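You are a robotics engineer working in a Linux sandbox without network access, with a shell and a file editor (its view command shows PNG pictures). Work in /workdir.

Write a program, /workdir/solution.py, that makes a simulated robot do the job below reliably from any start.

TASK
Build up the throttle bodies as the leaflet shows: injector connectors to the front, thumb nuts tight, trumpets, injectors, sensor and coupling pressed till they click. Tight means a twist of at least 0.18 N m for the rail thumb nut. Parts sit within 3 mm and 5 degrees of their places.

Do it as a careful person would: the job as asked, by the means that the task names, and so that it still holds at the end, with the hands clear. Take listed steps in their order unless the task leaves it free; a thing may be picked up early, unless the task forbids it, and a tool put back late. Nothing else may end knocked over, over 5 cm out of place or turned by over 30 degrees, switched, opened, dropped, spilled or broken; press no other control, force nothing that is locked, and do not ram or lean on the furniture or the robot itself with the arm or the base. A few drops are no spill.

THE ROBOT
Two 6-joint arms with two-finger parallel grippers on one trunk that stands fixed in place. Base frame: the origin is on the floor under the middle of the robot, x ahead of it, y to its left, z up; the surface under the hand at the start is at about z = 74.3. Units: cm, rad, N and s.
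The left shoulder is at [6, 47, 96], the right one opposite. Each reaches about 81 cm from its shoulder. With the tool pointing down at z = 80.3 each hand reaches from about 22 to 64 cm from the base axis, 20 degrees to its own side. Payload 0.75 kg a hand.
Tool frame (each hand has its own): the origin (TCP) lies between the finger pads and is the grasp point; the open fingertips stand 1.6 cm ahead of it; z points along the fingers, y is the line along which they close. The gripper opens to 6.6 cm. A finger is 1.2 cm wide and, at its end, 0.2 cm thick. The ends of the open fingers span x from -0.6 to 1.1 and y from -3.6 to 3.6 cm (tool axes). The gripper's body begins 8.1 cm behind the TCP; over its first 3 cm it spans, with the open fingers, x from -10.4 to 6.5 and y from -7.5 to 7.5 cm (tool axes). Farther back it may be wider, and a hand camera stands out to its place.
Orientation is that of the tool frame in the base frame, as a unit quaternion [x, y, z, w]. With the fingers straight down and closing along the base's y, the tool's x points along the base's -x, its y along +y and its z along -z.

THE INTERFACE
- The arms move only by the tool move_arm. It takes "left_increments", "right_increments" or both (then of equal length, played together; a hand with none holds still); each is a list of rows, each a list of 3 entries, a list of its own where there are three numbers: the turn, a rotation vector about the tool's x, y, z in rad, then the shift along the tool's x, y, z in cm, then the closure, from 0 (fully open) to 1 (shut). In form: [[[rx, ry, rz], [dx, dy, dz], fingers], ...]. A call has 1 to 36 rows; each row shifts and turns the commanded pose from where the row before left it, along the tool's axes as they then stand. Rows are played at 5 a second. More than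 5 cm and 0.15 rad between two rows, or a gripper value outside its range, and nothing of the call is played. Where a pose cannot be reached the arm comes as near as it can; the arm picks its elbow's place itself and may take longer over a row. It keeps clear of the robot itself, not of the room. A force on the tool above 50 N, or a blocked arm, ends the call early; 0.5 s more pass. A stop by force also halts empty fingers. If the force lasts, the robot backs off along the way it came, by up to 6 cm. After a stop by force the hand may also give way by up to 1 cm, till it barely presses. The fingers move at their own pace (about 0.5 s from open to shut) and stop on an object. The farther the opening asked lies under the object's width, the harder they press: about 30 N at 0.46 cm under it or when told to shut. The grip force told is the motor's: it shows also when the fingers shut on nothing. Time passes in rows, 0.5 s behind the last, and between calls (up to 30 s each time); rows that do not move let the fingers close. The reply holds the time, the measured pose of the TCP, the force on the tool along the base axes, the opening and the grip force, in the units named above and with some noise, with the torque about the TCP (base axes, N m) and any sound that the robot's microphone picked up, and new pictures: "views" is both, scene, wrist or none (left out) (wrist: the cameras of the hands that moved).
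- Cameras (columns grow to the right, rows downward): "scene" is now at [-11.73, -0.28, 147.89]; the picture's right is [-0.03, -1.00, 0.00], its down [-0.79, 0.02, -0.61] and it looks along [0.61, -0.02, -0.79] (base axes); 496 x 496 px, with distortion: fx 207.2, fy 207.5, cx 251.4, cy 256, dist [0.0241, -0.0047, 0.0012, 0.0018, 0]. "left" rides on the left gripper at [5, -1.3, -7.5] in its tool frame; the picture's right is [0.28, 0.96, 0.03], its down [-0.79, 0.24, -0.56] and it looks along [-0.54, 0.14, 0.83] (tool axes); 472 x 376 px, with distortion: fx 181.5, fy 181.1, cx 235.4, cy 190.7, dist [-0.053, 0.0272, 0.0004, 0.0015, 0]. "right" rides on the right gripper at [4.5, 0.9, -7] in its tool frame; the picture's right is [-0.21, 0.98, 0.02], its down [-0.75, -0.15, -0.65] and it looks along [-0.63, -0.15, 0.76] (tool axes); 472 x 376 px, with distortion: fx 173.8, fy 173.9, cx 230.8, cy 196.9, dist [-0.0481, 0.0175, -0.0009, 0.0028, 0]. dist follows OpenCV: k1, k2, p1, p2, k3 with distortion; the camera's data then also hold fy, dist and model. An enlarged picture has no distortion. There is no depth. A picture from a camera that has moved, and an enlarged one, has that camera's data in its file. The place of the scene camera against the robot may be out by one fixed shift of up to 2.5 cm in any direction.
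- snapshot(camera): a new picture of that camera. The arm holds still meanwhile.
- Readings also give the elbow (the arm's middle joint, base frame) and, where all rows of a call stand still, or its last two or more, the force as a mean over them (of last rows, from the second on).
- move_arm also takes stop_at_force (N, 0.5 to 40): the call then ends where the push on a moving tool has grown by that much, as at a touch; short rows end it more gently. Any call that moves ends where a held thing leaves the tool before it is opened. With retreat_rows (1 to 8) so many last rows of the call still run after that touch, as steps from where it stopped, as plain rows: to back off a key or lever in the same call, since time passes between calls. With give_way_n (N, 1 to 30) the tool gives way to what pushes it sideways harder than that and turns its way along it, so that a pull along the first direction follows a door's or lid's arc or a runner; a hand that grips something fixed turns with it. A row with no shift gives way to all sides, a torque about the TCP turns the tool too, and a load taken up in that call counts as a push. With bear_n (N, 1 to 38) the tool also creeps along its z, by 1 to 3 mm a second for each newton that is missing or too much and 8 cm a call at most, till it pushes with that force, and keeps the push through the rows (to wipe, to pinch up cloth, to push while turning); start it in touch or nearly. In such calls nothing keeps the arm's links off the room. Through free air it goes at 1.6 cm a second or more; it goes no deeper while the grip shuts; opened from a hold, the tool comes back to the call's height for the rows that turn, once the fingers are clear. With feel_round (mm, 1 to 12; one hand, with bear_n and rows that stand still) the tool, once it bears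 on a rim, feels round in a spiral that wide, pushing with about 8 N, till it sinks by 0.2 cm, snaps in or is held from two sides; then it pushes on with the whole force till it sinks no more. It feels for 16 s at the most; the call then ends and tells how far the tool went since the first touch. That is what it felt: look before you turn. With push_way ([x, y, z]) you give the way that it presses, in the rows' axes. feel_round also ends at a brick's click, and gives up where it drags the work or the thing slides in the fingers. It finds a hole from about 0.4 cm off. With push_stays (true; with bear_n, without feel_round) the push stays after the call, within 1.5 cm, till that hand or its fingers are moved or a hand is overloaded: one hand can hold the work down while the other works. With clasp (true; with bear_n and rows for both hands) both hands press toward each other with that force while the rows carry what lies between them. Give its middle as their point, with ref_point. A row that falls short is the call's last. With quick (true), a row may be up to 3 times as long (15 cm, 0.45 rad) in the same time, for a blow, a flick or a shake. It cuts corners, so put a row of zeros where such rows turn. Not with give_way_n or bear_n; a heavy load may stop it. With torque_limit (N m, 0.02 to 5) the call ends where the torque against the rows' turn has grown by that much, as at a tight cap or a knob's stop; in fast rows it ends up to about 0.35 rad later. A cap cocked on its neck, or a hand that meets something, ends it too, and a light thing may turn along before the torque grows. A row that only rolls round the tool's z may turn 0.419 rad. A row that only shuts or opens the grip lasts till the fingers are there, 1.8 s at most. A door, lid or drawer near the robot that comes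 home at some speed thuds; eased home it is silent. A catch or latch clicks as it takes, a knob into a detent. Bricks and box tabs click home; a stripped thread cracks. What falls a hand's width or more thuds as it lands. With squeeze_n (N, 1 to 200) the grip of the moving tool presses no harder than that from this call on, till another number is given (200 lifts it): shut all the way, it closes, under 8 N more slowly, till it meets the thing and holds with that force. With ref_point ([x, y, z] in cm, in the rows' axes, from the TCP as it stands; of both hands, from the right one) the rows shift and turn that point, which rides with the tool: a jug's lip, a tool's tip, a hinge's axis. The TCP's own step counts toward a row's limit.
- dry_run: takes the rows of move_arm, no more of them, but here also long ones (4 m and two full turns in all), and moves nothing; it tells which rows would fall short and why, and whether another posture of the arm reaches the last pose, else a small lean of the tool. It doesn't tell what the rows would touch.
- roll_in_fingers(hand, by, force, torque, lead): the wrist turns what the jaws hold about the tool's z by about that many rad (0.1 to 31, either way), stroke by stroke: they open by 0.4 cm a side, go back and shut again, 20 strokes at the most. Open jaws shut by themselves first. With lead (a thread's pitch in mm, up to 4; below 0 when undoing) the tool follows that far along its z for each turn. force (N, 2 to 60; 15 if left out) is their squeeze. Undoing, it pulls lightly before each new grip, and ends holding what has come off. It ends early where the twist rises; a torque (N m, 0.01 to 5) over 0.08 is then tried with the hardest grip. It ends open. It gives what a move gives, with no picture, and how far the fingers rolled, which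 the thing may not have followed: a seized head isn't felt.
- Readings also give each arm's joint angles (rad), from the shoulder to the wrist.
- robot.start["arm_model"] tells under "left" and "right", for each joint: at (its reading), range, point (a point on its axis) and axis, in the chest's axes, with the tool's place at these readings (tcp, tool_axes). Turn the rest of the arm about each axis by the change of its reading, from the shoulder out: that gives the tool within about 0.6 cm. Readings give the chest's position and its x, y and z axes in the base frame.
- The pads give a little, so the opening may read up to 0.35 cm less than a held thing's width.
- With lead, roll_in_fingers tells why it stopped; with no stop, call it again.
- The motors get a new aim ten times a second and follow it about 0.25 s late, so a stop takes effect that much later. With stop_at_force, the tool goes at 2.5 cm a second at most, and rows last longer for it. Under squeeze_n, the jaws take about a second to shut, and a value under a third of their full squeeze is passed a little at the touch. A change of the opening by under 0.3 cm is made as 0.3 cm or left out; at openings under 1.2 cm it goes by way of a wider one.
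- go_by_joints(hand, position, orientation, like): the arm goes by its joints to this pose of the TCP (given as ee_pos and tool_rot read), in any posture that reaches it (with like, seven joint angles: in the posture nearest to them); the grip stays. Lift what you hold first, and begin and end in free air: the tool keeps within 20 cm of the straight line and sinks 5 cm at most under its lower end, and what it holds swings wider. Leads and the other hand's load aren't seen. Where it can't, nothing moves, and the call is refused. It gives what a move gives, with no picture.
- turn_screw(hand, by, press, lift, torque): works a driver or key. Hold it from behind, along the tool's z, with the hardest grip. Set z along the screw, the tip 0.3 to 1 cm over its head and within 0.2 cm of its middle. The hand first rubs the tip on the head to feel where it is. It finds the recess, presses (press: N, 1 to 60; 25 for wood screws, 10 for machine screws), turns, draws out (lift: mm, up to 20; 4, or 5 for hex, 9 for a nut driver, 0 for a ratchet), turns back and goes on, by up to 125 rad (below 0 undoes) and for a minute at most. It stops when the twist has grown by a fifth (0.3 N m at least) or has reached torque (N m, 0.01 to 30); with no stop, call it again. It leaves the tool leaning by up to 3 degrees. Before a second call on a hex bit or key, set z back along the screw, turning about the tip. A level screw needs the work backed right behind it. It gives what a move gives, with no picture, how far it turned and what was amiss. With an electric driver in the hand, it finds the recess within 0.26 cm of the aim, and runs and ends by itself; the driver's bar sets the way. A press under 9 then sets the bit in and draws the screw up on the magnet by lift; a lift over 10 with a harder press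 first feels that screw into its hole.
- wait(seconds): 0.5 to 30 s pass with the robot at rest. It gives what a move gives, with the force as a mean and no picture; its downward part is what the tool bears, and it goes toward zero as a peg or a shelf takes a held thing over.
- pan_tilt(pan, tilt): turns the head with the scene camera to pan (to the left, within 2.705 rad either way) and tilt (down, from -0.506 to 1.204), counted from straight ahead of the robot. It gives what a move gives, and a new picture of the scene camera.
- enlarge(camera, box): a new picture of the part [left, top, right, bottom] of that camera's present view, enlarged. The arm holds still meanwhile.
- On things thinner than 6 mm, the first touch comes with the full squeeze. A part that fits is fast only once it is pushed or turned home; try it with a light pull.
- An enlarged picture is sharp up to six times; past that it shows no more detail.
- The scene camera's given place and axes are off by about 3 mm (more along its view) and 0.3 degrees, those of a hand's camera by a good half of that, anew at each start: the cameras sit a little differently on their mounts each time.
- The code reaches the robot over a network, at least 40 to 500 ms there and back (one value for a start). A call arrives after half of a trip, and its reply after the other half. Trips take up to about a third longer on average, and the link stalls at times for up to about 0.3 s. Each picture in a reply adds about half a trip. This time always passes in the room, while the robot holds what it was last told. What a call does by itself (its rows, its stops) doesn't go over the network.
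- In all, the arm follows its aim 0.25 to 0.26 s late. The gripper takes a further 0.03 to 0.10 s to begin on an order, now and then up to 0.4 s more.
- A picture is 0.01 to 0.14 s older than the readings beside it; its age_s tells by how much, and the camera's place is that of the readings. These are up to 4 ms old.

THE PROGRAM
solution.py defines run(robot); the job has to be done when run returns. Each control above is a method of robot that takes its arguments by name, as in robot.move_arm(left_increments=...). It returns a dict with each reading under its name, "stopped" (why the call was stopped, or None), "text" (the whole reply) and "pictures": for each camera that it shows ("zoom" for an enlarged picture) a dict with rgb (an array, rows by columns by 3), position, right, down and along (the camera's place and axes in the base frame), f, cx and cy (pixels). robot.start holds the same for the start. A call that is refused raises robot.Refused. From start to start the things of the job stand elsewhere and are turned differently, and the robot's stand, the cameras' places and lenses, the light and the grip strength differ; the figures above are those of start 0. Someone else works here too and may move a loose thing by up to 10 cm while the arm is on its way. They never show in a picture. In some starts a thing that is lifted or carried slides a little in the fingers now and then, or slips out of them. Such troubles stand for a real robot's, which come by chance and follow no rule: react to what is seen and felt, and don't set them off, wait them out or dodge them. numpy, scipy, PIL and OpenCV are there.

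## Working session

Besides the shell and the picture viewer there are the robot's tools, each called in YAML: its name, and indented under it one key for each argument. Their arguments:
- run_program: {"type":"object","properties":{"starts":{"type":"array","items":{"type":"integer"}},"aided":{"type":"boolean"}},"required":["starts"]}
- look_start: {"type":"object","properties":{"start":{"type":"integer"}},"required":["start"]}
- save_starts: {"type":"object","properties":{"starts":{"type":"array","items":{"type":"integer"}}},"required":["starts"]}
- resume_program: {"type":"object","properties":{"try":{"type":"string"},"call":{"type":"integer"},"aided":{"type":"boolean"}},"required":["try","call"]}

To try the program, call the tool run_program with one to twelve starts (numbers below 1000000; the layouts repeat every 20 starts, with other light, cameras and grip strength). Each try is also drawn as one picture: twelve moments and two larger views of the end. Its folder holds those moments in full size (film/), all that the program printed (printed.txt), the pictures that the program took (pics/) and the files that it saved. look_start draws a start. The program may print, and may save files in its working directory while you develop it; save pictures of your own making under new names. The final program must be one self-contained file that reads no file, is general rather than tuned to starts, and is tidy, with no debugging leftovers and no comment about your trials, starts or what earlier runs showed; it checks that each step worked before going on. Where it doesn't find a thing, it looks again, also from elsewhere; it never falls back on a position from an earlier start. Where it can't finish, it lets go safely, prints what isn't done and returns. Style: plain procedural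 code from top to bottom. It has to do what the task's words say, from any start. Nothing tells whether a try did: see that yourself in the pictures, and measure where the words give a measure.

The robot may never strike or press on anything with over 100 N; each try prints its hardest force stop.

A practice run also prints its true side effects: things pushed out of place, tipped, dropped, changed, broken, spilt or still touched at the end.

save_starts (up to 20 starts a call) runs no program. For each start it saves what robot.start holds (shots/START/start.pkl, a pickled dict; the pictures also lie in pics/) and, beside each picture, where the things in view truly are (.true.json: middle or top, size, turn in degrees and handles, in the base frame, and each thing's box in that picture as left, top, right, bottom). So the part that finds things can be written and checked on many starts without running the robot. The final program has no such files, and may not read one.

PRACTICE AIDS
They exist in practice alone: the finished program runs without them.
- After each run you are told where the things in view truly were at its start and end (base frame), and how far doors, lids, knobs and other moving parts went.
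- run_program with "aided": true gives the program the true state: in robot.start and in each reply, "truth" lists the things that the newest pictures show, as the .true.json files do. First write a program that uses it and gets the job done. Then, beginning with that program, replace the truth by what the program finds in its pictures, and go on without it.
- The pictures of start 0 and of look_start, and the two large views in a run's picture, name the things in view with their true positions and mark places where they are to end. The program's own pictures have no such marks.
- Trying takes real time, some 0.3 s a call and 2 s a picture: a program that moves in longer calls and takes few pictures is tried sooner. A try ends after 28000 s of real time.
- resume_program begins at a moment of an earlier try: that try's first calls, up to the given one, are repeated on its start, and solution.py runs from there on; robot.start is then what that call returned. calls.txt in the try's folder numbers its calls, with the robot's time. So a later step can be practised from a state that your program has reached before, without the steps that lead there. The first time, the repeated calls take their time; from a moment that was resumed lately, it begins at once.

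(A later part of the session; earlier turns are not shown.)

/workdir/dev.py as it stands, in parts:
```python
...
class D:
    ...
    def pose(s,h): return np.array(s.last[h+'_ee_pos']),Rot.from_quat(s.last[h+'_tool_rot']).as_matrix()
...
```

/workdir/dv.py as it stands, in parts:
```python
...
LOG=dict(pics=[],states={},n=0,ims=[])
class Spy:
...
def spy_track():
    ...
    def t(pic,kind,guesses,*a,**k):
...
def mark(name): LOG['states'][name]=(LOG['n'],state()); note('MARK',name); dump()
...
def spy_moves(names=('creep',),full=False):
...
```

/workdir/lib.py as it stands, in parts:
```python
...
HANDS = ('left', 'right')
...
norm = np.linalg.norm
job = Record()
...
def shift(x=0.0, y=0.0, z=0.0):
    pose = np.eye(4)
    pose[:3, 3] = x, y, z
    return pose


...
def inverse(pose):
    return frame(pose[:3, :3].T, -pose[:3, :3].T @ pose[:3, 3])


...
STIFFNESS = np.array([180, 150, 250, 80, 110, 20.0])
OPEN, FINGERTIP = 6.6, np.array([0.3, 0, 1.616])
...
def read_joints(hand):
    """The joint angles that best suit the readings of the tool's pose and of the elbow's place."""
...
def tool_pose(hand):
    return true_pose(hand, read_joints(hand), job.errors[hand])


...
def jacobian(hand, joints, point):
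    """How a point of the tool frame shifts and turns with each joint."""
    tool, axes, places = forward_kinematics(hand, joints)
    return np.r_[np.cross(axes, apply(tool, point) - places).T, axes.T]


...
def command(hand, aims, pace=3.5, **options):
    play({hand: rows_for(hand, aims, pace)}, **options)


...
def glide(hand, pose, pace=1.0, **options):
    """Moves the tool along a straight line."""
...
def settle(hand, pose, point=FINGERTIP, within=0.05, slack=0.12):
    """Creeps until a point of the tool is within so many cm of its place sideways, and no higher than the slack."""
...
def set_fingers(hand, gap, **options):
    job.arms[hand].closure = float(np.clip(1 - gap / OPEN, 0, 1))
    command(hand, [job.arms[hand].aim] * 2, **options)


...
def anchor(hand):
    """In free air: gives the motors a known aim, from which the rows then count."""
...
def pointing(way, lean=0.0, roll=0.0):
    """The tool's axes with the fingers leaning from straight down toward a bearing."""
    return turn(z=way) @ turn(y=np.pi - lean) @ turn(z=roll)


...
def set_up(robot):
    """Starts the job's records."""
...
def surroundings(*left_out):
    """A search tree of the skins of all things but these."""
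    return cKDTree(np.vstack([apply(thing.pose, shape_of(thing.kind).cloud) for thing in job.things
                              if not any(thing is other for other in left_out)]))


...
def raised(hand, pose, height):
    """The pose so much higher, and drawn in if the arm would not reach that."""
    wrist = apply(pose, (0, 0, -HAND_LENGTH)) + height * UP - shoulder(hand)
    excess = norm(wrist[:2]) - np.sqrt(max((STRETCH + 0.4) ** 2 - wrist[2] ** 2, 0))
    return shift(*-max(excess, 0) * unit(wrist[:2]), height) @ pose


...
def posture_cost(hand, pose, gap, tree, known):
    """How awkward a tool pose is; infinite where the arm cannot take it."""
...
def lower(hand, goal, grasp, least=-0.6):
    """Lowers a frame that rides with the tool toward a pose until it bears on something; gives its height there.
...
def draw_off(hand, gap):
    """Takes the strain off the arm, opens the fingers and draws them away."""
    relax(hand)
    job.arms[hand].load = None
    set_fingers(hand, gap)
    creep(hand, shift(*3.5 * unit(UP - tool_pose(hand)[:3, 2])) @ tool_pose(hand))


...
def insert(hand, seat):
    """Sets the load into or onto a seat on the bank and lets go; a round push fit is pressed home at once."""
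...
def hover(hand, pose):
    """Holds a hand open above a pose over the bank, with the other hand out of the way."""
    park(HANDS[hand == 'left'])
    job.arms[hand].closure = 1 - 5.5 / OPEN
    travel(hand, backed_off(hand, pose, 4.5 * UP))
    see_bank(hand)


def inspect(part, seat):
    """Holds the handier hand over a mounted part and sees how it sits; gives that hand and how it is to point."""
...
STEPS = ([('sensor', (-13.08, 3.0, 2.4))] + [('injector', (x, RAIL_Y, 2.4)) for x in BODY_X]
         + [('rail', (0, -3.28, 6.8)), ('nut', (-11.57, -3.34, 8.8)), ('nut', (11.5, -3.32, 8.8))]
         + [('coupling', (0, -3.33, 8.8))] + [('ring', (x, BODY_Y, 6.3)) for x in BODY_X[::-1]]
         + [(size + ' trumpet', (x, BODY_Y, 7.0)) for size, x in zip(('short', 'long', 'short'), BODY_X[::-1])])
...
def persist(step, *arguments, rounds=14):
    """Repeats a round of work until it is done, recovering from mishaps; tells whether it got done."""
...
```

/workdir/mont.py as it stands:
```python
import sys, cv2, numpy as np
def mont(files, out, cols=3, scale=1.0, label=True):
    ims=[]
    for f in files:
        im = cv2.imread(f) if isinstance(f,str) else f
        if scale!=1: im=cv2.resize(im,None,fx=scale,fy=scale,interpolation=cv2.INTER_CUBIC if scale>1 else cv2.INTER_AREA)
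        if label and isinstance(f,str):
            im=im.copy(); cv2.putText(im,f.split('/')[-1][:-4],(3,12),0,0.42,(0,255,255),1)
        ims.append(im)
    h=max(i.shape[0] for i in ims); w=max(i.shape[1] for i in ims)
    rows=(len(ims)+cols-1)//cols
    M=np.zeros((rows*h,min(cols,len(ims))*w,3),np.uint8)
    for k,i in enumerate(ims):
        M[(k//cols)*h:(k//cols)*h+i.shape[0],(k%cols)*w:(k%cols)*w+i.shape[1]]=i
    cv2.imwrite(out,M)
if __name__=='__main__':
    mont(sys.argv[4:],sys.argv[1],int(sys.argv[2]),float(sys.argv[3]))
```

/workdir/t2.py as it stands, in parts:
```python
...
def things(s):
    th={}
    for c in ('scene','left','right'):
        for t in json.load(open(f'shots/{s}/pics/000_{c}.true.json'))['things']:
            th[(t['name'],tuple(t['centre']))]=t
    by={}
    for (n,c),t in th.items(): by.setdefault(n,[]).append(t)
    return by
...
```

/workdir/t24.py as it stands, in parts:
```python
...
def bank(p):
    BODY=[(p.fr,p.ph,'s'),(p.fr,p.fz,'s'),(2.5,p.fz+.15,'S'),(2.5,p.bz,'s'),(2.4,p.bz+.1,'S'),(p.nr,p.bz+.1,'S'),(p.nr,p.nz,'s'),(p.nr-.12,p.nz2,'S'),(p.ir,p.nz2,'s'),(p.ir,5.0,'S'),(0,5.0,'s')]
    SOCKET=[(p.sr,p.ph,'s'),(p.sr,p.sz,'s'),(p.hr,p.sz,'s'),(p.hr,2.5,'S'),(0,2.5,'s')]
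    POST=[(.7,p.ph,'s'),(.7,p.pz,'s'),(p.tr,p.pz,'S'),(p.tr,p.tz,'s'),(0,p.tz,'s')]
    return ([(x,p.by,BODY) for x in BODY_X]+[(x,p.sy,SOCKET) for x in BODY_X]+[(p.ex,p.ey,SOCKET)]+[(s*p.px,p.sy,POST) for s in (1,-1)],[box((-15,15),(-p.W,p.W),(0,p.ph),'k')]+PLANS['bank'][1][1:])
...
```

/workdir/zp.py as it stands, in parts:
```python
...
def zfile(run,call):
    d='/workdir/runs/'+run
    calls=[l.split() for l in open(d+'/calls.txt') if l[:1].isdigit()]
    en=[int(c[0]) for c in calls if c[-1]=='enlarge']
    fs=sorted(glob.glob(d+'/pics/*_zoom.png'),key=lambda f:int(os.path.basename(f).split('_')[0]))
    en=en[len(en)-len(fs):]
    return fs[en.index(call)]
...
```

```bash
cd /workdir && cat src/c_vision.py src/e_calibrate.py
```

```text
# ---------------------------------------------------------------- pictures

HUES = {'r': (2, 12), 'o': (19, 11), 'a': (31, 17), 'y': (44, 14), 'g': (130, 40), 'b': (220, 25)}
SURE = 0.52


def given_pose(picture):
    """A camera's pose as the robot reports it."""
    axes = Rotation.from_matrix(np.c_[picture['right'], picture['down'], picture['along']])
    return frame(axes.as_matrix(), picture['position'])


def camera_pose(camera, given, errors):
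    """Where a camera truly is, by the calibrated errors."""
    if camera == 'scene':
        return given @ turn(*errors)
    mount = job.arms[camera].mount
    joints = inverse_kinematics(camera, given @ inverse(mount))
    return true_pose(camera, joints, errors) @ nudge(errors[16:], mount[:3, 3]) @ mount


def zoom(camera, point=None, radius=None, window=None):
    """An enlarged picture of the ball round a point, or of a window of the camera's view."""
    lens = job.lenses[camera]
    if window is None:
        given = given_pose(lens) if camera == 'scene' else read_pose(camera) @ job.arms[camera].mount
        ray = apply(inverse(camera_pose(camera, given, job.errors[camera])), point)
        depth, size = max(ray[2], 1.0), np.array(lens['rgb'].shape[1::-1])
        half = size / 2 * np.clip(2 * lens['f'] * radius * norm(ray) / depth ** 2 / size[1], 1 / 6, 1)
        flat = ray[:2] / depth
        middle = (lens['cx'], lens['cy']) + lens['f'] * flat * (1 + lens.get('dist', [0])[0] * min(flat @ flat, 1))
        middle = np.clip(middle, half, size - half)
        window = np.r_[middle - half, middle + half]
    shot = job.robot.enlarge(camera=camera, box=[float(v) for v in window])['pictures']['zoom']
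    given = given_pose(shot)
    return Record(camera=camera, rgb=shot['rgb'], f=shot['f'], middle=np.array([shot['cx'], shot['cy']]), given=given,
                  pose=camera_pose(camera, given, job.errors[camera]), maps={}, screens=[])


def project(picture, points):
    rays = apply(inverse(picture.pose), points)
    return picture.middle + picture.f * rays[..., :2] / np.maximum(rays[..., 2:], 1e-3)


def sight(picture, pixels):
    """The world directions of pixels."""
    flat = (np.asarray(pixels) - picture.middle) / picture.f
    return unit(flat @ picture.pose[:3, :2].T + picture.pose[:3, 2])


def at_height(picture, pixels, height):
    rays, eye = sight(picture, pixels), picture.pose[:3, 3]
    return eye + rays * (height - eye[2]) / np.minimum(rays[..., 2:], -1e-3)


def at_pixels(image, pixels):
    return image[tuple(pixels.round().astype(int).T[::-1])]


def gradients(picture):
    if 'gradients' not in picture.maps:
        image = np.log(cv2.GaussianBlur(picture.rgb.astype(np.float32), (0, 0), 1.0) + 30)
        picture.maps['gradients'] = [cv2.Sobel(image, cv2.CV_32F, k, 1 - k, scale=1 / 8) for k in (1, 0)]
    return picture.maps['gradients']


def edge_maps(picture):
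    """For eight directions, how well each pixel suits an edge with that normal."""
    if 'edges' not in picture.maps:
        gx, gy = gradients(picture)
        xx, xy, yy = (gx * gx).sum(2), (gx * gy).sum(2), (gy * gy).sum(2)
        across = [np.sqrt(abs(c * c * xx + 2 * c * s * xy + s * s * yy))
                  for c, s in ((float(np.cos(a)), float(np.sin(a))) for a in np.arange(8) * np.pi / 8)]
        maps = []
        for k in range(8):
            strength = np.maximum(across[k] - 1.5 * across[k - 4] - 0.01, 0)
            strength = cv2.GaussianBlur(strength / (strength + 0.05), (0, 0), 2.0)
            maps.append(strength - 0.7 * cv2.blur(strength, (25, 25)))
        picture.maps['edges'] = maps
    return picture.maps['edges']


def colour_maps(picture):
    """How surely each pixel has each of the telling colours."""
    if 'colours' not in picture.maps:
        image = cv2.GaussianBlur((picture.rgb / job.greys[picture.camera]).astype(np.float32), (0, 0), 0.8)
        hue, saturation, value = cv2.split(cv2.cvtColor(image, cv2.COLOR_RGB2HSV))
        vivid = np.clip((saturation * value / (value + 0.15) - 0.12) / 0.15, 0, 1)
        maps = {colour: vivid * np.clip(3 - 2 * abs((hue - middle + 180) % 360 - 180) / width, 0, 1)
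                for colour, (middle, width) in HUES.items()}
        dark = np.clip((0.6 - value) / 0.15, 0, 1)
        picture.maps['colours'] = dict(maps, k=dark * (1 - vivid), s=(1 - dark) * (1 - vivid))
    return picture.maps['colours']


def in_view(picture, shape, pose, points):
    """Which points of a shape show: in the picture, and behind neither the shape nor one of the picture's screens."""
    world, eye = apply(pose, points), picture.pose[:3, 3]
    pixels = project(picture, world)
    shown = ((pixels > 2) & (pixels < np.array(picture.rgb.shape[1::-1]) - 3)).all(1)
    for body, place in [(shape, pose)] + picture.screens:
        near = shown & (norm(np.cross(unit(world - eye), apply(place, body.centre) - eye), axis=1) < body.radius)
        if near.any():
            back = inverse(place)
            shown[near] = ~hidden(body, apply(back, world[near]), apply(back, eye))
    return shown


def plainness(picture, shape, pose):
    """1 for a shape in plain view, less for one of which little shows."""
    return min(1, 0.4 + 2.5 * in_view(picture, shape, pose, shape.skin[::len(shape.skin) // 400 * 2 + 1]).mean())


def edge_samples(picture, shape, pose, spacing=4):
    """World points, pixels and pixel normals of the edges that a shape should show."""
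    eye = apply(inverse(pose), picture.pose[:3, 3])
    pixel = norm(eye - shape.centre) / picture.f
    points, tangents = contour(shape, eye, max(1, round(3 * spacing * pixel / shape.mesh)))
    shown = in_view(picture, shape, pose, points)
    world = apply(pose, points[shown])
    pixels = project(picture, world)
    run = project(picture, apply(pose, (points + pixel * tangents)[shown])) - pixels
    keep = norm(run, axis=1) > 0.25
    return world[keep], pixels[keep], unit(run[keep, ::-1] * (1, -1))


def nearest_edges(picture, pixels, normals, reach):
    """How far along each normal the likeliest edge lies, and its weight."""
    steps = np.arange(-reach, reach + 0.1, 0.5)
    x, y = ((pixels[:, k, None] + steps * normals[:, k, None]).astype(np.float32) for k in (0, 1))
    gx, gy = (cv2.remap(g, x, y, cv2.INTER_CUBIC) for g in gradients(picture))
    nx, ny = normals.T[:, :, None, None]
    across, along = norm(gx * nx + gy * ny, axis=2), norm(gx * ny - gy * nx, axis=2)
    left, mid, right = across[:, :-2], across[:, 1:-1], across[:, 2:]
    weight = ((mid >= left) & (mid > right) & (mid > 0.025) & (along[:, 1:-1] < 0.5 * mid)) * mid / (mid + 0.08)
    offset = steps[1:-1] + 0.25 * np.clip((left - right) / np.minimum(left - 2 * mid + right, -1e-9), -1, 1)
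    best = np.arange(len(pixels)), (weight * np.exp(-0.5 * (offset / (0.6 * reach)) ** 2)).argmax(1)
    return offset[best], weight[best]


def fit(pictures, shape, pose, spread, axes=np.eye(3), expected=None, reaches=(8, 6, 4, 3, 2, 2)):
    """Fits a pose to the edges in pictures. The spread tells how far it may shift along and turn about the axes.

    Gives the pose, the share of its edges that were found, and the information on a nudge about the shape's centre.
    """
    expected = pose if expected is None else expected
    both = np.kron(np.eye(2), axes)
    prior = both @ np.diag(1 / np.square(spread)) @ both.T
    for reach in reaches:
        pivot = apply(pose, shape.centre)
        rows = []
        for picture in pictures:
            world, pixels, normals = edge_samples(picture, shape, pose)
            if len(world):
                slopes = [((project(picture, apply(nudge(step, pivot), world)) - pixels) * normals).sum(1) / 1e-4
                          for step in 1e-4 * np.eye(6)]
                rows.append(np.array([*slopes, *nearest_edges(picture, pixels, normals, reach)]))
        if not rows:
            return pose, 0.0, prior
        rows = np.hstack(rows)
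        slopes, offsets, step = rows[:6], rows[6], np.zeros(6)
        pull = prior @ step_of(expected @ inverse(pose), pivot)
        for width in (0.5, 0.5, 0.25, 0.25, 0.25):
            weights = 0.3 * rows[7] / (1 + ((offsets - step @ slopes) / (width * reach)) ** 2) ** 2
            information = (slopes * weights) @ slopes.T + prior
            step = np.linalg.solve(information, slopes @ (weights * offsets) + pull)
        pose = nudge(step, pivot) @ pose
    return pose, np.mean((rows[7] > 0) & (abs(offsets - step @ slopes) < reaches[-1] / 2)), information


def best_shift(layers, reach, stride):
    """The pixel shift at which points collect most from their maps; a layer is (map, pixels, weight)."""
    reach = int(reach / stride + 1) * stride
    total = np.zeros((2 * reach // stride + 1,) * 2, np.float32)
    for image, pixels, weight in layers:
        if len(pixels):
            padded = cv2.copyMakeBorder(image, reach, reach, reach, reach, cv2.BORDER_CONSTANT)
            total += weight * sum(padded[v:v + 2 * reach + 1:stride, u:u + 2 * reach + 1:stride]
                                  for u, v in pixels.round().astype(int))
    return np.array(np.unravel_index(total.argmax(), total.shape))[::-1] * stride - reach, total.max()


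def edge_layers(picture, shape, pose, spacing):
    _, pixels, normals = edge_samples(picture, shape, pose, spacing)
    ways = np.round(bearing(normals.T) / (np.pi / 8)) % 8
    return [(image, pixels[ways == k], 1 / (len(pixels) + 5)) for k, image in enumerate(edge_maps(picture))]


def colour_layers(picture, shape, pose):
    maps = colour_maps(picture)
    picks = np.flatnonzero(np.isin(shape.colours, list(maps)))
    picks = picks[::len(picks) // 400 * 2 + 1]
    picks = picks[in_view(picture, shape, pose, shape.skin[picks])]
    pixels = [project(picture, apply(pose, shape.skin[picks[shape.colours[picks] == colour]])) for colour in maps]
    total = sum(np.sqrt(len(some)) for some in pixels) + 0.5
    return [(image, some, 1 / total / np.sqrt(len(some))) for image, some in zip(maps.values(), pixels) if len(some)]


def swing(picture, point, pixels):
    """The turn about the camera that moves a point's image by so many pixels."""
    eye = picture.pose[:3, 3]
    axis = np.cross(unit(point - eye), sight(picture, project(picture, point) + pixels))
    return nudge(np.r_[0, 0, 0, axis], eye)


def rubber(picture, place):
    """The patches of the rings' colour round a place, each as points a millimetre apart on its level.

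    They have to be redder than what shows at the place itself, which may be the brass of a bore.
    """
    points = place + np.mgrid[-7:7:0.1, -7:7:0.1, 0:1].T[0]
    pixels = project(picture, points).astype(np.float32)
    colours = cv2.remap(picture.rgb, pixels, None, cv2.INTER_LINEAR) / job.greys[picture.camera]
    redness = colours[..., 0] / (colours[..., 1] + 0.02)
    least = 1.25 * min(np.median(redness[norm(points - place, axis=2) < 1.4]), 1.4)
    orange = cv2.remap(colour_maps(picture)['o'], pixels, None, cv2.INTER_LINEAR)
    mask = ((orange > 0.5) & (redness > least)).astype(np.uint8)
    count, labels = cv2.connectedComponents(cv2.dilate(cv2.erode(mask, np.ones((3, 3))), np.ones((7, 7))))
    return [points[mask * labels == label] for label in range(1, count)]


def match_limp(picture, place, reach):
    """Looks for a ring that is out of round, as a hollow patch of its colour and size; gives its place, or None."""
    for points in sorted(rubber(picture, place + 0.4 * UP), key=lambda points: norm(points.mean(0) - place)):
        middle, sides, _ = cv2.minAreaRect(points[:, :2].astype(np.float32))
        hollow = 400 < len(points) < 68 * np.prod(sides)
        if hollow and 4 < max(sides) < 7.5 and min(sides) > 2 and norm(middle - place[:2]) < reach:
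            return np.r_[middle, place[2]]
    return None


def top_is_marked(picture, pose):
    """The rail's square bar fits on any side; tells whether the nipple or a hole breaks the red of the upper one."""
    bar = make_shape([], PLANS['rail'][1], job.scale, 2)
    line = (np.linspace((-12, 0, 1), (12, 0, 1), 240) + 1.02 * pose[2, :3].round()) * job.scale
    pixels = project(picture, apply(pose, line[in_view(picture, bar, pose, line)]))
    red, green, _ = (at_pixels(cv2.blur(picture.rgb, (2, 2)), pixels) / job.greys[picture.camera]).T
    redness = (red - green) / (red + green + 0.1)
    around = np.minimum(np.maximum.accumulate(redness), np.maximum.accumulate(redness[::-1])[::-1])
    return np.any((around > 0.35) & (redness < 0.72 * around))


def best_fit(picture, shape, guesses, reach, spread, axes):
    """Slides each guessed pose to where it suits best, and fits the first and the likeliest others."""
    starts, results = [], []
    for guess in guesses:
        centre = apply(guess, shape.centre)
        size = picture.f / norm(centre - picture.pose[:3, 3])
        layers = edge_layers(picture, shape, guess, np.clip(shape.radius * size / 12, 2, 8))
        layers += [(image, pixels, weight / 3) for image, pixels, weight in colour_layers(picture, shape, guess)]
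        pixels, score = best_shift(layers, reach * size, 2)
        pose = shift(*(apply(swing(picture, centre, pixels), centre) - centre)) @ guess
        starts.append((score * plainness(picture, shape, pose), guess, pose))
    starts[1:] = sorted(starts[1:], key=lambda start: -start[0] * (1.1 if start[1][2, 2] > 0.9 else 1))
    passes = [np.round(np.geomspace(np.clip(shape.radius * size / 9, 4, 12), 3, 7))]
    if shape is shape_of('bank'):
        passes.append((20, 16, 12, 10, 8, 6, 5, 4, 3))
    for _, guess, pose in starts[:5]:
        for reaches in passes:
            pose, found, _ = fit([picture], shape, pose, spread, axes, guess, reaches)
            score = np.sqrt(found * sum(weight * at_pixels(image, pixels).sum()
                                        for image, pixels, weight in colour_layers(picture, shape, pose)))
            results.append((pose, score))
    return max(results, key=lambda result: result[1] * (1.1 if result[0][2, 2] > 0.9 else 1))


def match(picture, kind, guesses, reach, spread, axes=np.eye(3)):
    """Looks for a thing within so many cm of some guessed poses; gives the best pose and a score from 0 to 1."""
    pose, score = best_fit(picture, shape_of(kind), guesses, reach, spread, axes)
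    if kind == 'injector' and picture.camera in HANDS:
        spins = [pose @ turn(z=spin * DEG) for spin in sorted(range(-48, 49, 8), key=abs)]
        spun, better = best_fit(picture, shape_of(kind), spins, 0.3, spread, axes)
        if better > score + 0.065 or abs(bearing((inverse(pose) @ spun)[:, 0])) < 12 * DEG:
            pose, score = spun, better
    if kind == 'rail' and top_is_marked(picture, pose) != (pose[2, 2] > 0.7):
        others = [guess for guess in guesses if abs(guess[2, 2] - pose[2, 2]) > 0.9]
        if others:
            pose, score = best_fit(picture, shape_of(kind), others, reach, spread, axes)
    if kind == 'ring' and score < SURE + 0.13:
        place = match_limp(picture, guesses[0][:3, 3], reach + 1)
        if place is not None:
            pose, score = frame(guesses[0][:3, :3], place), SURE + 0.13
    return pose, score


# ---------------------------------------------------------------- calibration

ARM_SPREAD = np.r_[[2.5 * DEG] * 6, 0.002, 0.003, 0.01, 0.01, [2] * 3, [DEG] * 3, 0.12, 0.12, 0.25, [0.2 * DEG] * 3]
LOOSE = np.array([2, 2, 2, 0.1, 0.1, 0.1])


def sighting(picture, subject, shape, pose, information):
    """What a fit tells: the subject's pose before the camera, at unit size, how firmly, and how the table shows."""
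    back = inverse(picture.pose)
    pivot = apply(pose, shape.centre)
    change = np.array([step_of(back @ nudge(step, pivot) @ picture.pose) / 1e-4 for step in 1e-4 * np.eye(6)]).T
    doubt = change @ np.linalg.inv(information) @ change.T + np.diag([0.04 ** 2] * 3 + [0.002 ** 2] * 3)
    seen = back @ pose
    seen[:3, 3] /= job.scale if subject == 'bank' else 1
    return Record(camera=picture.camera, given=picture.given, subject=subject, seen=seen,
                  weight=np.linalg.inv(np.linalg.cholesky(doubt)), grey=np.median(picture.rgb[:250], (0, 1)))


def misfit(view, values):
    """How far a sighting is from what the values predict: bank place and turn, size, and the cameras' errors."""
    errors = {'scene': values[5:8], 'left': values[8:30], 'right': values[30:]}[view.camera]
    seen = view.seen.copy()
    if view.subject == 'bank':
        seen[:3, 3] *= values[4]
        predicted = inverse(camera_pose(view.camera, view.given, errors)) @ shift(*values[:3]) @ turn(z=values[3])
    else:
        mount = job.arms[view.camera].mount
        predicted = inverse(nudge(errors[16:], mount[:3, 3]) @ mount)
    return view.weight @ step_of(predicted @ inverse(seen))


def adjust(views, rounds):
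    """Improves the calibration by robust least squares over all sightings."""
    values = np.r_[job.bank.pose[:3, 3], bearing(job.bank.pose[:, 0]), job.scale,
                   job.errors['scene'], job.errors['left'], job.errors['right']]
    expected = np.r_[values[:4], 0.97, np.zeros(47)]
    prior = np.diag(np.r_[50, 50, 50, 1, 0.04, [0.3 * DEG] * 3, ARM_SPREAD, ARM_SPREAD] ** -2.0)
    columns = {'scene': range(8), 'left': np.r_[0:5, 8:30], 'right': np.r_[0:5, 30:52]}
    for index in range(rounds):
        information, pull = prior.copy(), prior @ (expected - values)
        for view in views:
            error, slopes = misfit(view, values), np.zeros((52, 6))
            for k in columns[view.camera]:
                slopes[k] = (misfit(view, values + 1e-5 * np.eye(52)[k]) - error) / 1e-5
            trust = 1 if index == 0 and view is views[-1] else 1 / (1 + error @ error / 30)
            information += trust * slopes @ slopes.T
            pull -= trust * slopes @ error
        values = values + np.linalg.solve(information, pull)
    job.bank.pose, job.table, job.scale = shift(*values[:3]) @ turn(z=values[3]), values[2], values[4]
    job.errors = {'scene': values[5:8], 'left': values[8:30], 'right': values[30:]}


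def sight_bank(camera, doubt):
    """Finds the bank in a camera whose aim may be out by that angle."""
    shape = shape_of('bank')
    centre = apply(job.bank.pose, shape.centre)
    picture = zoom(camera, centre, 15 + 35 * doubt)
    eye, guesses = picture.pose[:3, 3], []
    for roll in np.linspace(-doubt, doubt, 2 * int(doubt / 0.03) + 3):
        pose = nudge(np.r_[0, 0, 0, roll * unit(centre - eye)], eye) @ job.bank.pose
        pixels, score = best_shift(edge_layers(picture, shape, pose, 8), 1.5 * doubt * picture.f + 10, 3)
        guesses.append((score, swing(picture, centre, pixels) @ pose))
    guesses.sort(key=lambda guess: -guess[0])
    for _, pose in guesses[:3]:
        pose, found, information = fit([picture], shape, pose, LOOSE, reaches=(14, 10, 8, 6, 4, 3, 2, 2))
        if found > 0.45:
            return sighting(picture, 'bank', shape, pose, information)
    return None


def sight_fingers(hand):
    """Finds the open fingers in their own camera, which tells how that truly sits on the hand."""
    shape = finger_shape(finger_gap(hand))
    picture = zoom(hand, apply(tool_pose(hand), FINGERTIP), 3.8)
    tool = picture.pose @ inverse(job.arms[hand].mount)
    tips = apply(tool, FINGERTIP)
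    pixels, _ = best_shift(edge_layers(picture, shape, tool, 3), 0.07 * picture.f, 1)
    pose, found, information = fit([picture], shape, shift(*apply(swing(picture, tips, pixels), tips) - tips) @ tool,
                                   [0.2, 0.2, 0.4, 0.003, 0.003, 0.003], tool[:3, :3], tool)
    return sighting(picture, 'fingers', shape, pose, information) if found > 0.45 else None


def viewpoint(hand, target, way, radius, height, roll):
    """The tool pose that shows a target to the hand's camera, with the wrist so placed against the shoulder."""
    wrist = SHOULDERS[hand] + (radius * np.cos(way), radius * np.sin(way), height)
    line = unit(target - wrist)
    return shift(*wrist) @ pointing(bearing(line), np.arccos(-line[2]), roll) @ turn(y=0.03) @ shift(z=HAND_LENGTH)


def calibrate():
    """Shows the bank to each hand's camera from many postures and works out where the arms truly are."""
    views = [view for view in [sight_bank('scene', 0.01)] if view]
    postures = ((20, 42, 24, 0), (0, 52, 22, 0), (-14, 50, 22, -60), (-25, 36, 24, -20), (0, 34, 30, 70),
                (14, 53, 21, 80), (40, 52, 16, 20), (55, 36, 18, -50))
    for hand in HANDS:
        side, count, fingers = np.sign(SHOULDERS[hand][1]), 0, []
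        for way, radius, height, roll in postures:
            centre = apply(job.bank.pose, (0, 0, 4))
            way = bearing(centre - SHOULDERS[hand]) + side * way * DEG
            pose = viewpoint(hand, centre, way, radius, height, side * roll * DEG)
            if reachable(hand, pose):
                follow(hand, [joints_for(hand, pose)])
                if len(fingers) < 3:
                    fingers += filter(None, [sight_fingers(hand)])
                view = sight_bank(hand, (8 if count == 0 else 4 if count < 3 else 2) * DEG)
                if view:
                    views.append(view)
                    adjust(views, 2)
                    count += 1
        follow(hand, [joints_for(hand, rest_pose(hand))])
        if count < 4:
            raise Trouble(f"the {hand} hand's camera does not make out the bank")
        views += fingers
        adjust(views, 3)
        job.greys[hand] = np.mean([view.grey for view in views if view.camera == hand], 0)
```

```bash
cd /workdir && cat cl.sh; cat dv.py; cat t99.py | head -60; cat runs/061_start318/printed.txt | head -20; nproc
```

```text
#!/bin/sh
# cl.sh run from to : compact call list
awk -v a=$2 -v b=$3 '$1>=a && $1<=b {k=$4; if(k=="enlarge") printf "%s ", $1; else if(k=="go_by_joints") printf "[G] "; else printf "."}' /workdir/runs/$1/calls.txt; echo
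"""dev helpers: logging robot wrapper, drawing, truth"""
import os; os.environ['OMP_NUM_THREADS']='1'
import lib, pickle, time, re, copy
from lib import *
from mont import mont
cv2.setNumThreads(1)
np.set_printoptions(suppress=True,precision=2,linewidth=200)
NAMES={'throttle body bank':'bank','air pressure sensor':'sensor','green injector':'injector','fuel rail':'rail','rail thumb nut':'nut','fuel coupling':'coupling','trumpet seal ring':'ring','short intake trumpet':'short trumpet','long intake trumpet':'long trumpet'}
def start_no(): return int(re.search(r'start(\d+)',os.getcwd()).group(1))
def draw(pic,items,up=2,spacing=3):
    im=cv2.resize(pic.rgb[:,:,::-1],None,fx=up,fy=up,interpolation=cv2.INTER_CUBIC)
    for it,(shape,pose) in enumerate(items):
        for u,v in (edge_samples(pic,shape,pose,spacing)[1]+.5)*up-.5: cv2.circle(im,(int(round(u*8)),int(round(v*8))),4,[(0,255,0),(255,0,255),(255,255,0)][it%3],-1,cv2.LINE_AA,3)
    return im
def slim(p): return Record(**{**vars(p),'maps':{},'screens':[]})
def state(): return copy.deepcopy({k:v for k,v in vars(job).items() if k not in('robot','shapes')})
def restore(st,robot=None):
    vars(job).clear(); vars(job).update(copy.deepcopy(st),shapes={},robot=robot)
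def true_pose_of(t,scale):
    k=NAMES[t['name']]; c=np.array(t['centre'],float); old=job.scale; job.scale=scale; sh=shape_of(k); job.scale=old
    return shift(*c)@turn(z=t.get('yaw',0)*DEG)@shift(*-sh.centre)
LOG=dict(pics=[],states={},n=0,ims=[])
class Spy:
    def __init__(s,r,n0=0): s.r=r; s.start=r.start; s.Refused=r.Refused; LOG['n']=n0; s.truth=None
    def __getattr__(s,k):
        def f(**kw):
            LOG['n']+=1; r=getattr(s.r,k)(**kw)
            if r.get('truth'): s.truth=r['truth']
            ex={a:b for a,b in r.items() if a not in KEYS and not re.match('(left|right)_|.*allow|.*times; it',a)}
            if ex or r.get('stopped'): note('EVENT',k,ex,r.get('stopped') or '')
            return r
        return f
KEYS={'stopped','text','t','pictures','truth','chest position','chest axes','head pan, tilt'}
def callers(n=3):
    import traceback
    return [f.name for f in traceback.extract_stack() if f.filename.endswith('lib.py') and f.name not in('command','follow','persist','build','<genexpr>','<listcomp>','<lambda>')][-n:]
def note(*a):
    TRACE.write(f"{LOG['n']} "+' '.join(map(str,a))+'\n'); TRACE.flush()
def spy_track():
    t0=lib.match
    def t(pic,kind,guesses,*a,**k):
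        p,q=t0(pic,kind,guesses,*a,**k); sh=shape_of(kind); c=apply(guesses[0],sh.centre); who=(callers(1) or ['-'])[0]
        if who=='still_there' and q>SURE or who=='identify' and q<SURE-.05: return p,q
        if who=='identify': note('SEE',who,kind,apply(p,sh.centre).round(1),'up',p[2,2].round(1),'q',np.round(q,2)); return p,q
        note('SEE',who,pic.camera[0],kind,step_of(p@inverse(guesses[0]),c)*[1,1,1,57.3,57.3,57.3],'q',np.round(q,2))
        if who=='inspect': P=inverse(job.bank.pose)@p; note('SITS',kind,P[:3,3],np.degrees(P[:2,2]).round(1),np.degrees(bearing(P[:,0])).round(1))
        rec=Record(n=LOG['n'],pic=slim(pic),kind=kind,guesses=guesses,pose=p,gap=finger_gap(pic.camera) if pic.camera in HANDS else 0,tool=tool_pose(pic.camera) if pic.camera in HANDS else None,things=[(x.kind,x.pose) for x in job.things if any(x.pose is b for a_,b in pic.screens)],args=(a,k),scale=job.scale,greys=job.greys,who=who,q=q)
        pickle.dump(rec,open(f"m{LOG['n']:04d}.pkl",'wb'))
        im=draw(pic,[(sh,p)],1,7); cv2.imwrite(f"v{LOG['n']:04d}.jpg",im if pic.camera=='scene' else im[::-1,::-1]); return p,q
    lib.match=t
def mark(name): LOG['states'][name]=(LOG['n'],state()); note('MARK',name); dump()
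def dump(): pickle.dump(LOG,open('log.pkl','wb'))
def status(h,ref=None,tag=''):
    a=job.arms[h]; P=tool_pose(h)@inverse(a.grasp)
    print(tag,LOG['n'],step_of(P@inverse(ref),ref[:3,3])*[1,1,1,57.3,57.3,57.3],'F',np.round(job.reply.get(h+'_mean force',job.reply[h+'_contact_force'])),'gap',finger_gap(h),((a.aim-read_joints(h))*1000).round())
def from_truth(o):
    b=o['bank']; G=job.bank.pose@inverse(true_pose_of(b,job.scale)); job.bank.seat=np.eye(4); job.things=[job.bank]
    for t in o['truth']:
        k=NAMES.get(t['name'])
        if k and k!='bank':
            P=true_pose_of(t,job.scale)
            if t.get('tilt',0)>60: P=P@shift(z=1.7)@turn(y=np.pi/2)@shift(z=-1.7)
            job.things.append(Record(kind=k,pose=G@P,seat=None))
    R=[t.pose for t in job.things if t.kind in('sensor','injector')]
    job.things.append(Record(kind='rack',pose=frame(R[0][:3,:3],np.mean([r[:3,3] for r in R],0)-[0,0,.6]),seat=None))
def of(k): return [t for t in job.things if t.kind==k]
def spy_moves(names=('creep',),full=False):
    p0=lib.play
    def p(rows,**k):
        try: p0(rows,**k)
        finally:
            import traceback
            fn=callers()
            for h in rows:
                a=job.arms[h]; P=tool_pose(h)@inverse(a.grasp) if a.load else tool_pose(h)@shift(*FINGERTIP)
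                if job.bank: P=inverse(job.bank.pose)@P
                LOG.setdefault('q',[]).append((LOG['n'],h,fn[-3:],a.aim.copy(),read_joints(h),np.r_[job.reply.get(h+'_mean force',job.reply[h+'_contact_force']),job.reply[h+'_torque']]))
                tilt=np.degrees(np.arcsin(np.clip(P[:2,2],-1,1)))
                TRACE.write(f"{LOG['n']} t{job.reply['t']:.0f} {'>'.join(fn[-3:])} {h[0]} {a.load.kind if a.load else '-'} p{P[:3,3]} tilt{tilt.round(1)} yaw{np.degrees(bearing(P[:,0])):.1f} F{np.round(job.reply.get(h+'_mean force',job.reply[h+'_contact_force'])).astype(int)} gap{finger_gap(h)} g{job.reply[h+'_gripper_force']} T{job.reply[h+'_torque'][2]} {job.reply.get('heard') or ''}\n"); TRACE.flush()
    lib.play=p
    global TRACE; TRACE=open('trace.txt','w'); lib.print=lambda *a:note('PRINT',*a)
def resume(robot,run,name):
    n,st=pickle.load(open(f'/workdir/runs/{run}/log.pkl','rb'))['states'][name]; robot=Spy(robot,n); restore(st,robot); job.reply={**job.reply,**robot.start}; spy_track(); spy_moves(); return robot
def whole(robot,first=-2,last=99):
    t0=time.time()
    if first<-1:
        spy_track(); spy_moves(); robot=Spy(robot); lib.set_up(robot); lib.persist(lib.prepare,rounds=3); mark('-2')
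    if first<0:
        if not lib.persist(lib.bring_bank): print('BANK FAILED'); last=-1
        mark('-1')
    for k,(kind,place) in enumerate(STEPS):
        if first<=k<=last:
            ok=lib.build(kind,place); mark(str(k))
            if not ok: print('FAILED',k,kind); break
    lib.persist(lib.stand_back,rounds=3)
    print('done',LOG['n'],'real',round(time.time()-t0),'cpu',round(time.process_time()))
import glob,re
for f in sorted(glob.glob('runs/05[0-4]_*/trace.txt')+glob.glob('runs/06*/trace.txt')):
    out=[]; last=None
    for l in open(f):
        if 'MARK 4' in l: break
        if 'dab>relax' in l and ' rail ' in l:
            p=re.search(r'p\[(.*?)\]',l)[1].split(); out.append('dab(%s %s %s)'%tuple(p))
        if 'SITS rail' in l: out.append('S'+re.sub(r'\s+',' ',l.split('rail')[1].strip()))
        if 'ease_rail>draw_off>relax' in l: out.append('E'+re.search(r'p\[(.*?)\]',l)[1].split()[2])
    if out: print(f[5:8]+f[14:17],' '.join(out))
Trying again: the rail is not on its seat
Trying again: no hand gets hold of the rail
Trying again: no hand gets hold of the rail
Trying again: no hand gets hold of the rail
Trying again: no hand gets hold of the rail
Trying again: no hand gets hold of the rail
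Trying again: no hand gets hold of the rail
Trying again: no hand gets hold of the rail
Trying again: no hand gets hold of the rail
Not mounted: rail, nut, nut, coupling, ring, ring, ring, short trumpet, long trumpet, short trumpet
2
```

```bash
cd /workdir && ./cl.sh 061_start318 330 640; sed -n '1,3p' runs/061_start318/calls.txt | cut -c1-300; python3 t99.py | grep E | cut -c1-220; ls runs/061_start318; cat zp.py
```

```text
.......337 .339 340 ......347 ....352 353 .......361 .363 ..............378 379 ..382 383 384 .386 ......393 .395 396 397 398 .400 401 402 403 ..............418 419 420 .......428 429 ....434 ............................463 ..........................490 491 ....496 ...............................528 ......................551 552 ....557 .............................587 ........................612 613 ....618 ......625 .627 628 629 630 .632 633 634 635 .....
1 1.0 s go_by_joints
2 5.2 s move_arm
3 6.4 s go_by_joints
051260 dab(-0.05 -3.31 9.13) S[ 0.09 -3.4 9.12] [ 4.4 -0.1] -179.3 E11.3 E11.25 S[-0.02 -3.2 7.88] [ 0.5 -0.1] -1.3 E11.23 E11.05 S[ 0.02 -3.27 6.63] [-1.5 -0.2] 0.1
053278 dab(0.08 -3.56 10.04) dab(0.13 -3.76 9.34) S[ 0.12 -3.84 9.27] [2.9 2.9] 2.0 E8.86 E8.92
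054273 dab(-0. -3.05 8.57) S[-0.01 -3.07 7.29] [5. 1.5] 179.9 E9.66 E8.07 S[ 0.02 -3.07 6.04] [-0.6 1.1] -0.2 E8.01 E8.03
054276 dab(-0.12 -3.14 9.77) dab(-0.02 -3.12 9.81) dab(0.25 -3.14 8.95) S[-0. -2.91 8.17] [-0.1 -4.1] -0.6 E8.34 E8.16
054277 dab(0.06 -3.13 9.75) dab(-0.01 -3.21 9.7) dab(0.26 -3.08 9.66) dab(-0.07 -3.09 8.78) S[-0.08 -3.12 9.19] [5.1 2.7] 0.0 E8.7 E8.63
calls.txt
film
film.png
pics
printed.txt
solution.py
"""zp.py size cols run:call[,call..] ... -> tmp/a.png"""
import sys,glob,cv2,numpy as np,os
from mont import mont
def zfile(run,call):
    d='/workdir/runs/'+run
    calls=[l.split() for l in open(d+'/calls.txt') if l[:1].isdigit()]
    en=[int(c[0]) for c in calls if c[-1]=='enlarge']
    fs=sorted(glob.glob(d+'/pics/*_zoom.png'),key=lambda f:int(os.path.basename(f).split('_')[0]))
    en=en[len(en)-len(fs):]
    return fs[en.index(call)]
if __name__=='__main__':
    size,cols=int(sys.argv[1]),int(sys.argv[2]); ims=[]
    for a in sys.argv[3:]:
        run,cs=a.split(':')
        for c in cs.split(','):
            im=cv2.imread(zfile(run,abs(int(c))))
            if int(c)>0: im=im[::-1,::-1]
            im=cv2.resize(im,None,fx=size/max(im.shape),fy=size/max(im.shape),interpolation=cv2.INTER_AREA).copy(); cv2.putText(im,run[-3:]+':'+c,(3,12),0,0.42,(0,255,255),1); ims.append(im)
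    if os.path.exists('/workdir/tmp/a.png'): os.remove('/workdir/tmp/a.png')
    mont(ims,'/workdir/tmp/a.png',cols)
```

```bash
cd /workdir && python3 zp.py 330 4 061_start318:418,-419,429,434,463,491,496,528,552,557,587,613
```

```text
(no output)
```

View /workdir/tmp/a.png

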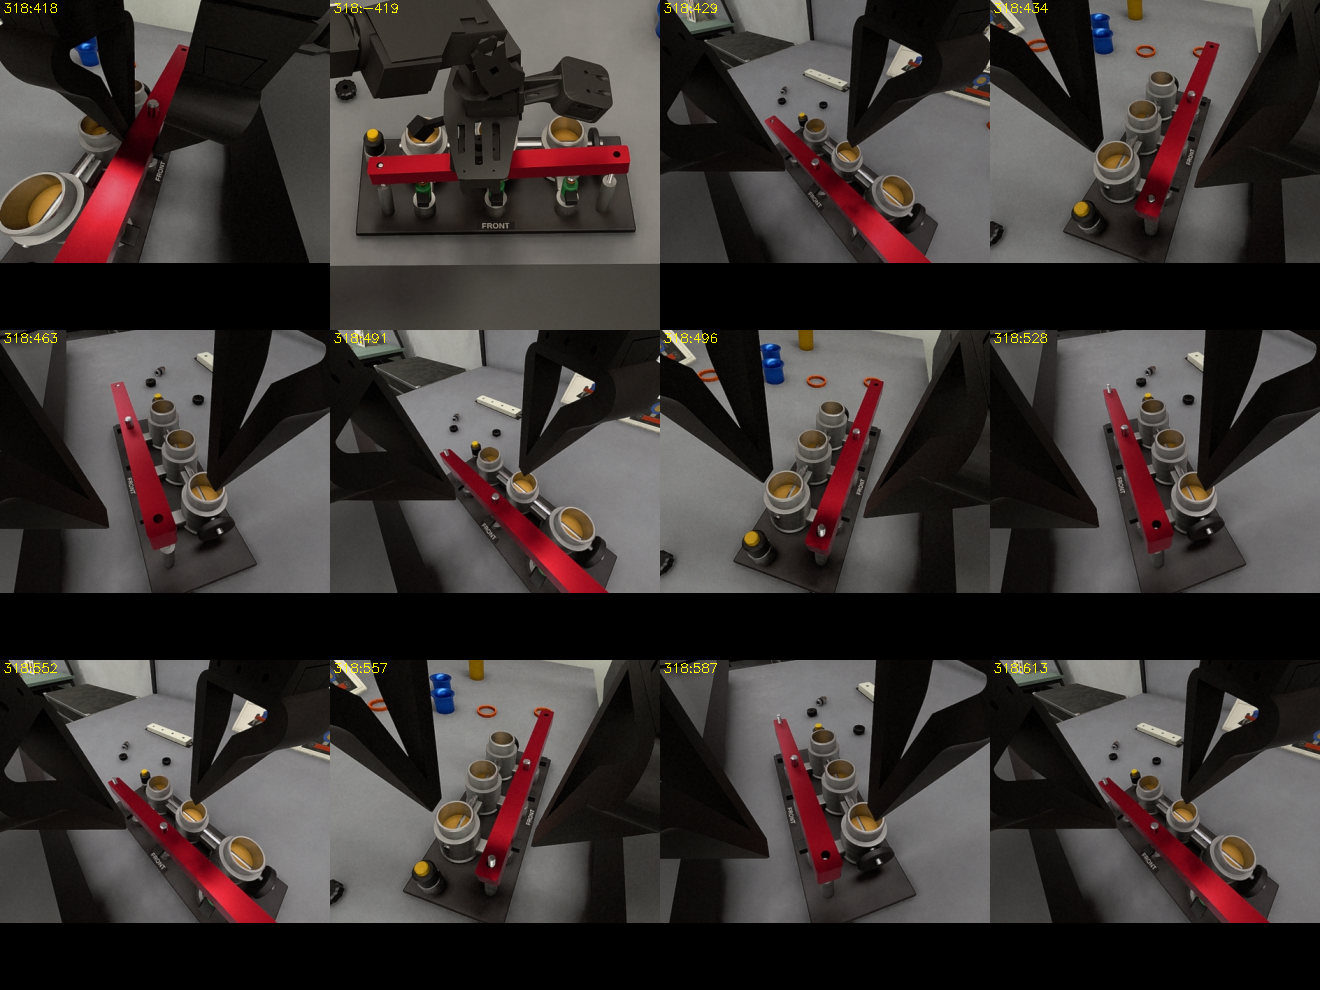

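```bash
cd /workdir && cat t92.py; python3 - <<'E'
import cv2,os
from zp import zfile
from mont import mont
ims=[]
for c in (463,528,587):
    im=cv2.imread(zfile('061_start318',c))[::-1,::-1]; h,w=im.shape[:2]
    ims.append(cv2.resize(im[int(.6*h):int(.98*h),int(.36*w):int(.6*w)],None,fx=330/(.24*w),fy=330/(.24*w),interpolation=cv2.INTER_CUBIC))
im=cv2.imread(zfile('061_start318',419)); h,w=im.shape[:2]
ims.append(cv2.resize(im[int(.38*h):int(.72*h),int(.72*w):int(.98*w)],ims[0].shape[1::-1],interpolation=cv2.INTER_CUBIC))
os.remove('tmp/a.png'); mont([cv2.convertScaleAbs(i,alpha=1.7) for i in ims],'tmp/a.png',4)
E
```

```text
from dv import *
import json
from zp import zfile
def raw(run,call,camera):
    f=zfile(run,call); j=json.load(open(f[:-3]+'json')); rgb=cv2.imread(f)[:,:,::-1].copy()
    g=given_pose(j)
    return Record(camera=camera,rgb=rgb,f=j['f'],middle=np.array([j['cx'],j['cy']]),given=g,pose=g,maps={},screens=[])
def setup(run,scale):
    import glob
    vars(job).update(scale=scale,shapes={},greys={})
    for h in HANDS:
        f=sorted(glob.glob(f'runs/{run}/pics/*_{h}.png'))[0]; job.greys[h]=np.median(cv2.imread(f)[:250,:,::-1],(0,1))
    f=sorted(glob.glob(f'runs/{run}/pics/*_scene.png'))[1]; job.greys['scene']=np.median(cv2.imread(f)[200:300,120:380,::-1],(0,1))
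if __name__=='__main__':
    setup('059_start307',0.96); print(job.greys)
    p=raw('059_start307',808,'left'); H,W=p.rgb.shape[:2]
    c=at_height(p,np.array([W*(1-302/420),H*(1-158/335)]),74.8); job.table=74.1; ims=[]
    for k,pose in enumerate(list(resting_poses('nut',job.table))[:3]):
        gs=[shift(*c[:2])@pose] if k<2 else [shift(*c[:2])@q for q in list(resting_poses('nut',job.table))[2:]]
        P,q=match(p,'nut',gs,1.5,[0.8,0.8,0.3,0.01,0.01,0.15]); print(P[2,2],q,P[:3,3])
        ims.append(draw(p,[(shape_of('nut'),P)],1,4)[::-1,::-1])
    cv2.imwrite('tmp/a.png',np.hstack(ims))
```

View /workdir/tmp/a.png

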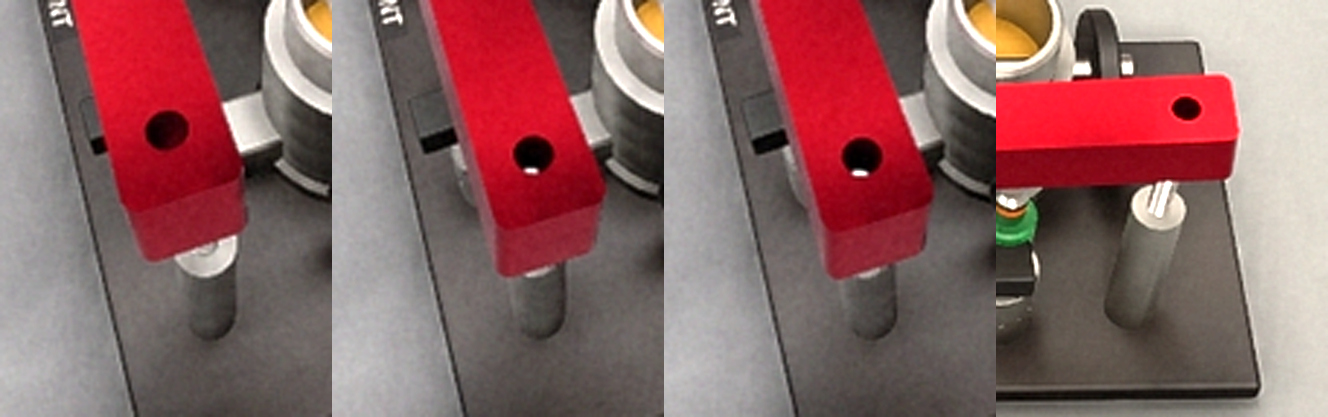

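```bash
cd /workdir && cat > solution.py <<'E'
import sys; sys.path.insert(0,'/workdir')
from dv import *
def tell(tag):
    r=job.robot.snapshot(camera='scene'); T={t['name']:t for t in r['truth']}
    b,l=T.get('throttle body bank'),T.get('fuel rail')
    print(tag,LOG['n'],{k:v for k,v in (l or {}).items() if k in('centre','yaw','tilt','size')},'bank',{k:v for k,v in (b or {}).items() if k in('centre','yaw','tilt')},'F',job.reply['right_contact_force'],flush=True)
def run(robot):
    spy_track(); spy_moves(); robot=Spy(robot,550); lib.set_up(robot)
    for h in HANDS:
        anchor(h); glide(h,raised(h,tool_pose(h),6))
    lib.persist(lib.prepare,rounds=3)
    for kind,place in STEPS[:5]:
        seat=shift(*np.array(place)*job.scale); job.things.append(Record(kind=kind,pose=job.bank.pose@seat,seat=seat))
    job.middle=0; mark('r'); rail=job.things[-1]; print('scale',job.scale); tell('start')
    inspect(rail,seat); print('seen',rail.seat[:3,3],np.degrees(rail.seat[2,:2]))
    hand,x='right',11.5
    end, top = (seat @ shift(*np.array(point) * job.scale) for point in ((x, 0, 4.7), (0.82 * x, 0, 2)))
    ways = [pointing(way, lean) @ shift(*-FINGERTIP) for way, lean in product((0, np.pi), (0, 0.2, 0.4))]
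    axes = min(ways, key=lambda way: posture_cost(hand, job.bank.pose @ end @ way, 4.5, surroundings(rail), {}))
    hover(hand, job.bank.pose @ end @ axes)
    settle(hand, shift(z=4.6) @ job.bank.pose @ top @ axes, within=0.25, slack=0.3)
    set_fingers(hand, 0.4)
    print('felt',lower(hand, job.bank.pose @ top, axes, -1)); tell('lowered')
    arm=job.arms[hand]; rest, give = arm.aim, jacobian(hand, read_joints(hand), FINGERTIP)[2] / 100 / STIFFNESS
    for force in (6,12,18,24,32):
        command(hand,[rest-force*give]*3); tell(f'press {force} z {(inverse(job.bank.pose@top)@tool_pose(hand)@inverse(axes))[:3,3]}')
        if norm(job.reply[hand+'_contact_force'])>33: break
    draw_off(hand,0.4); tell('off')
E
```

```text
(no output)
```

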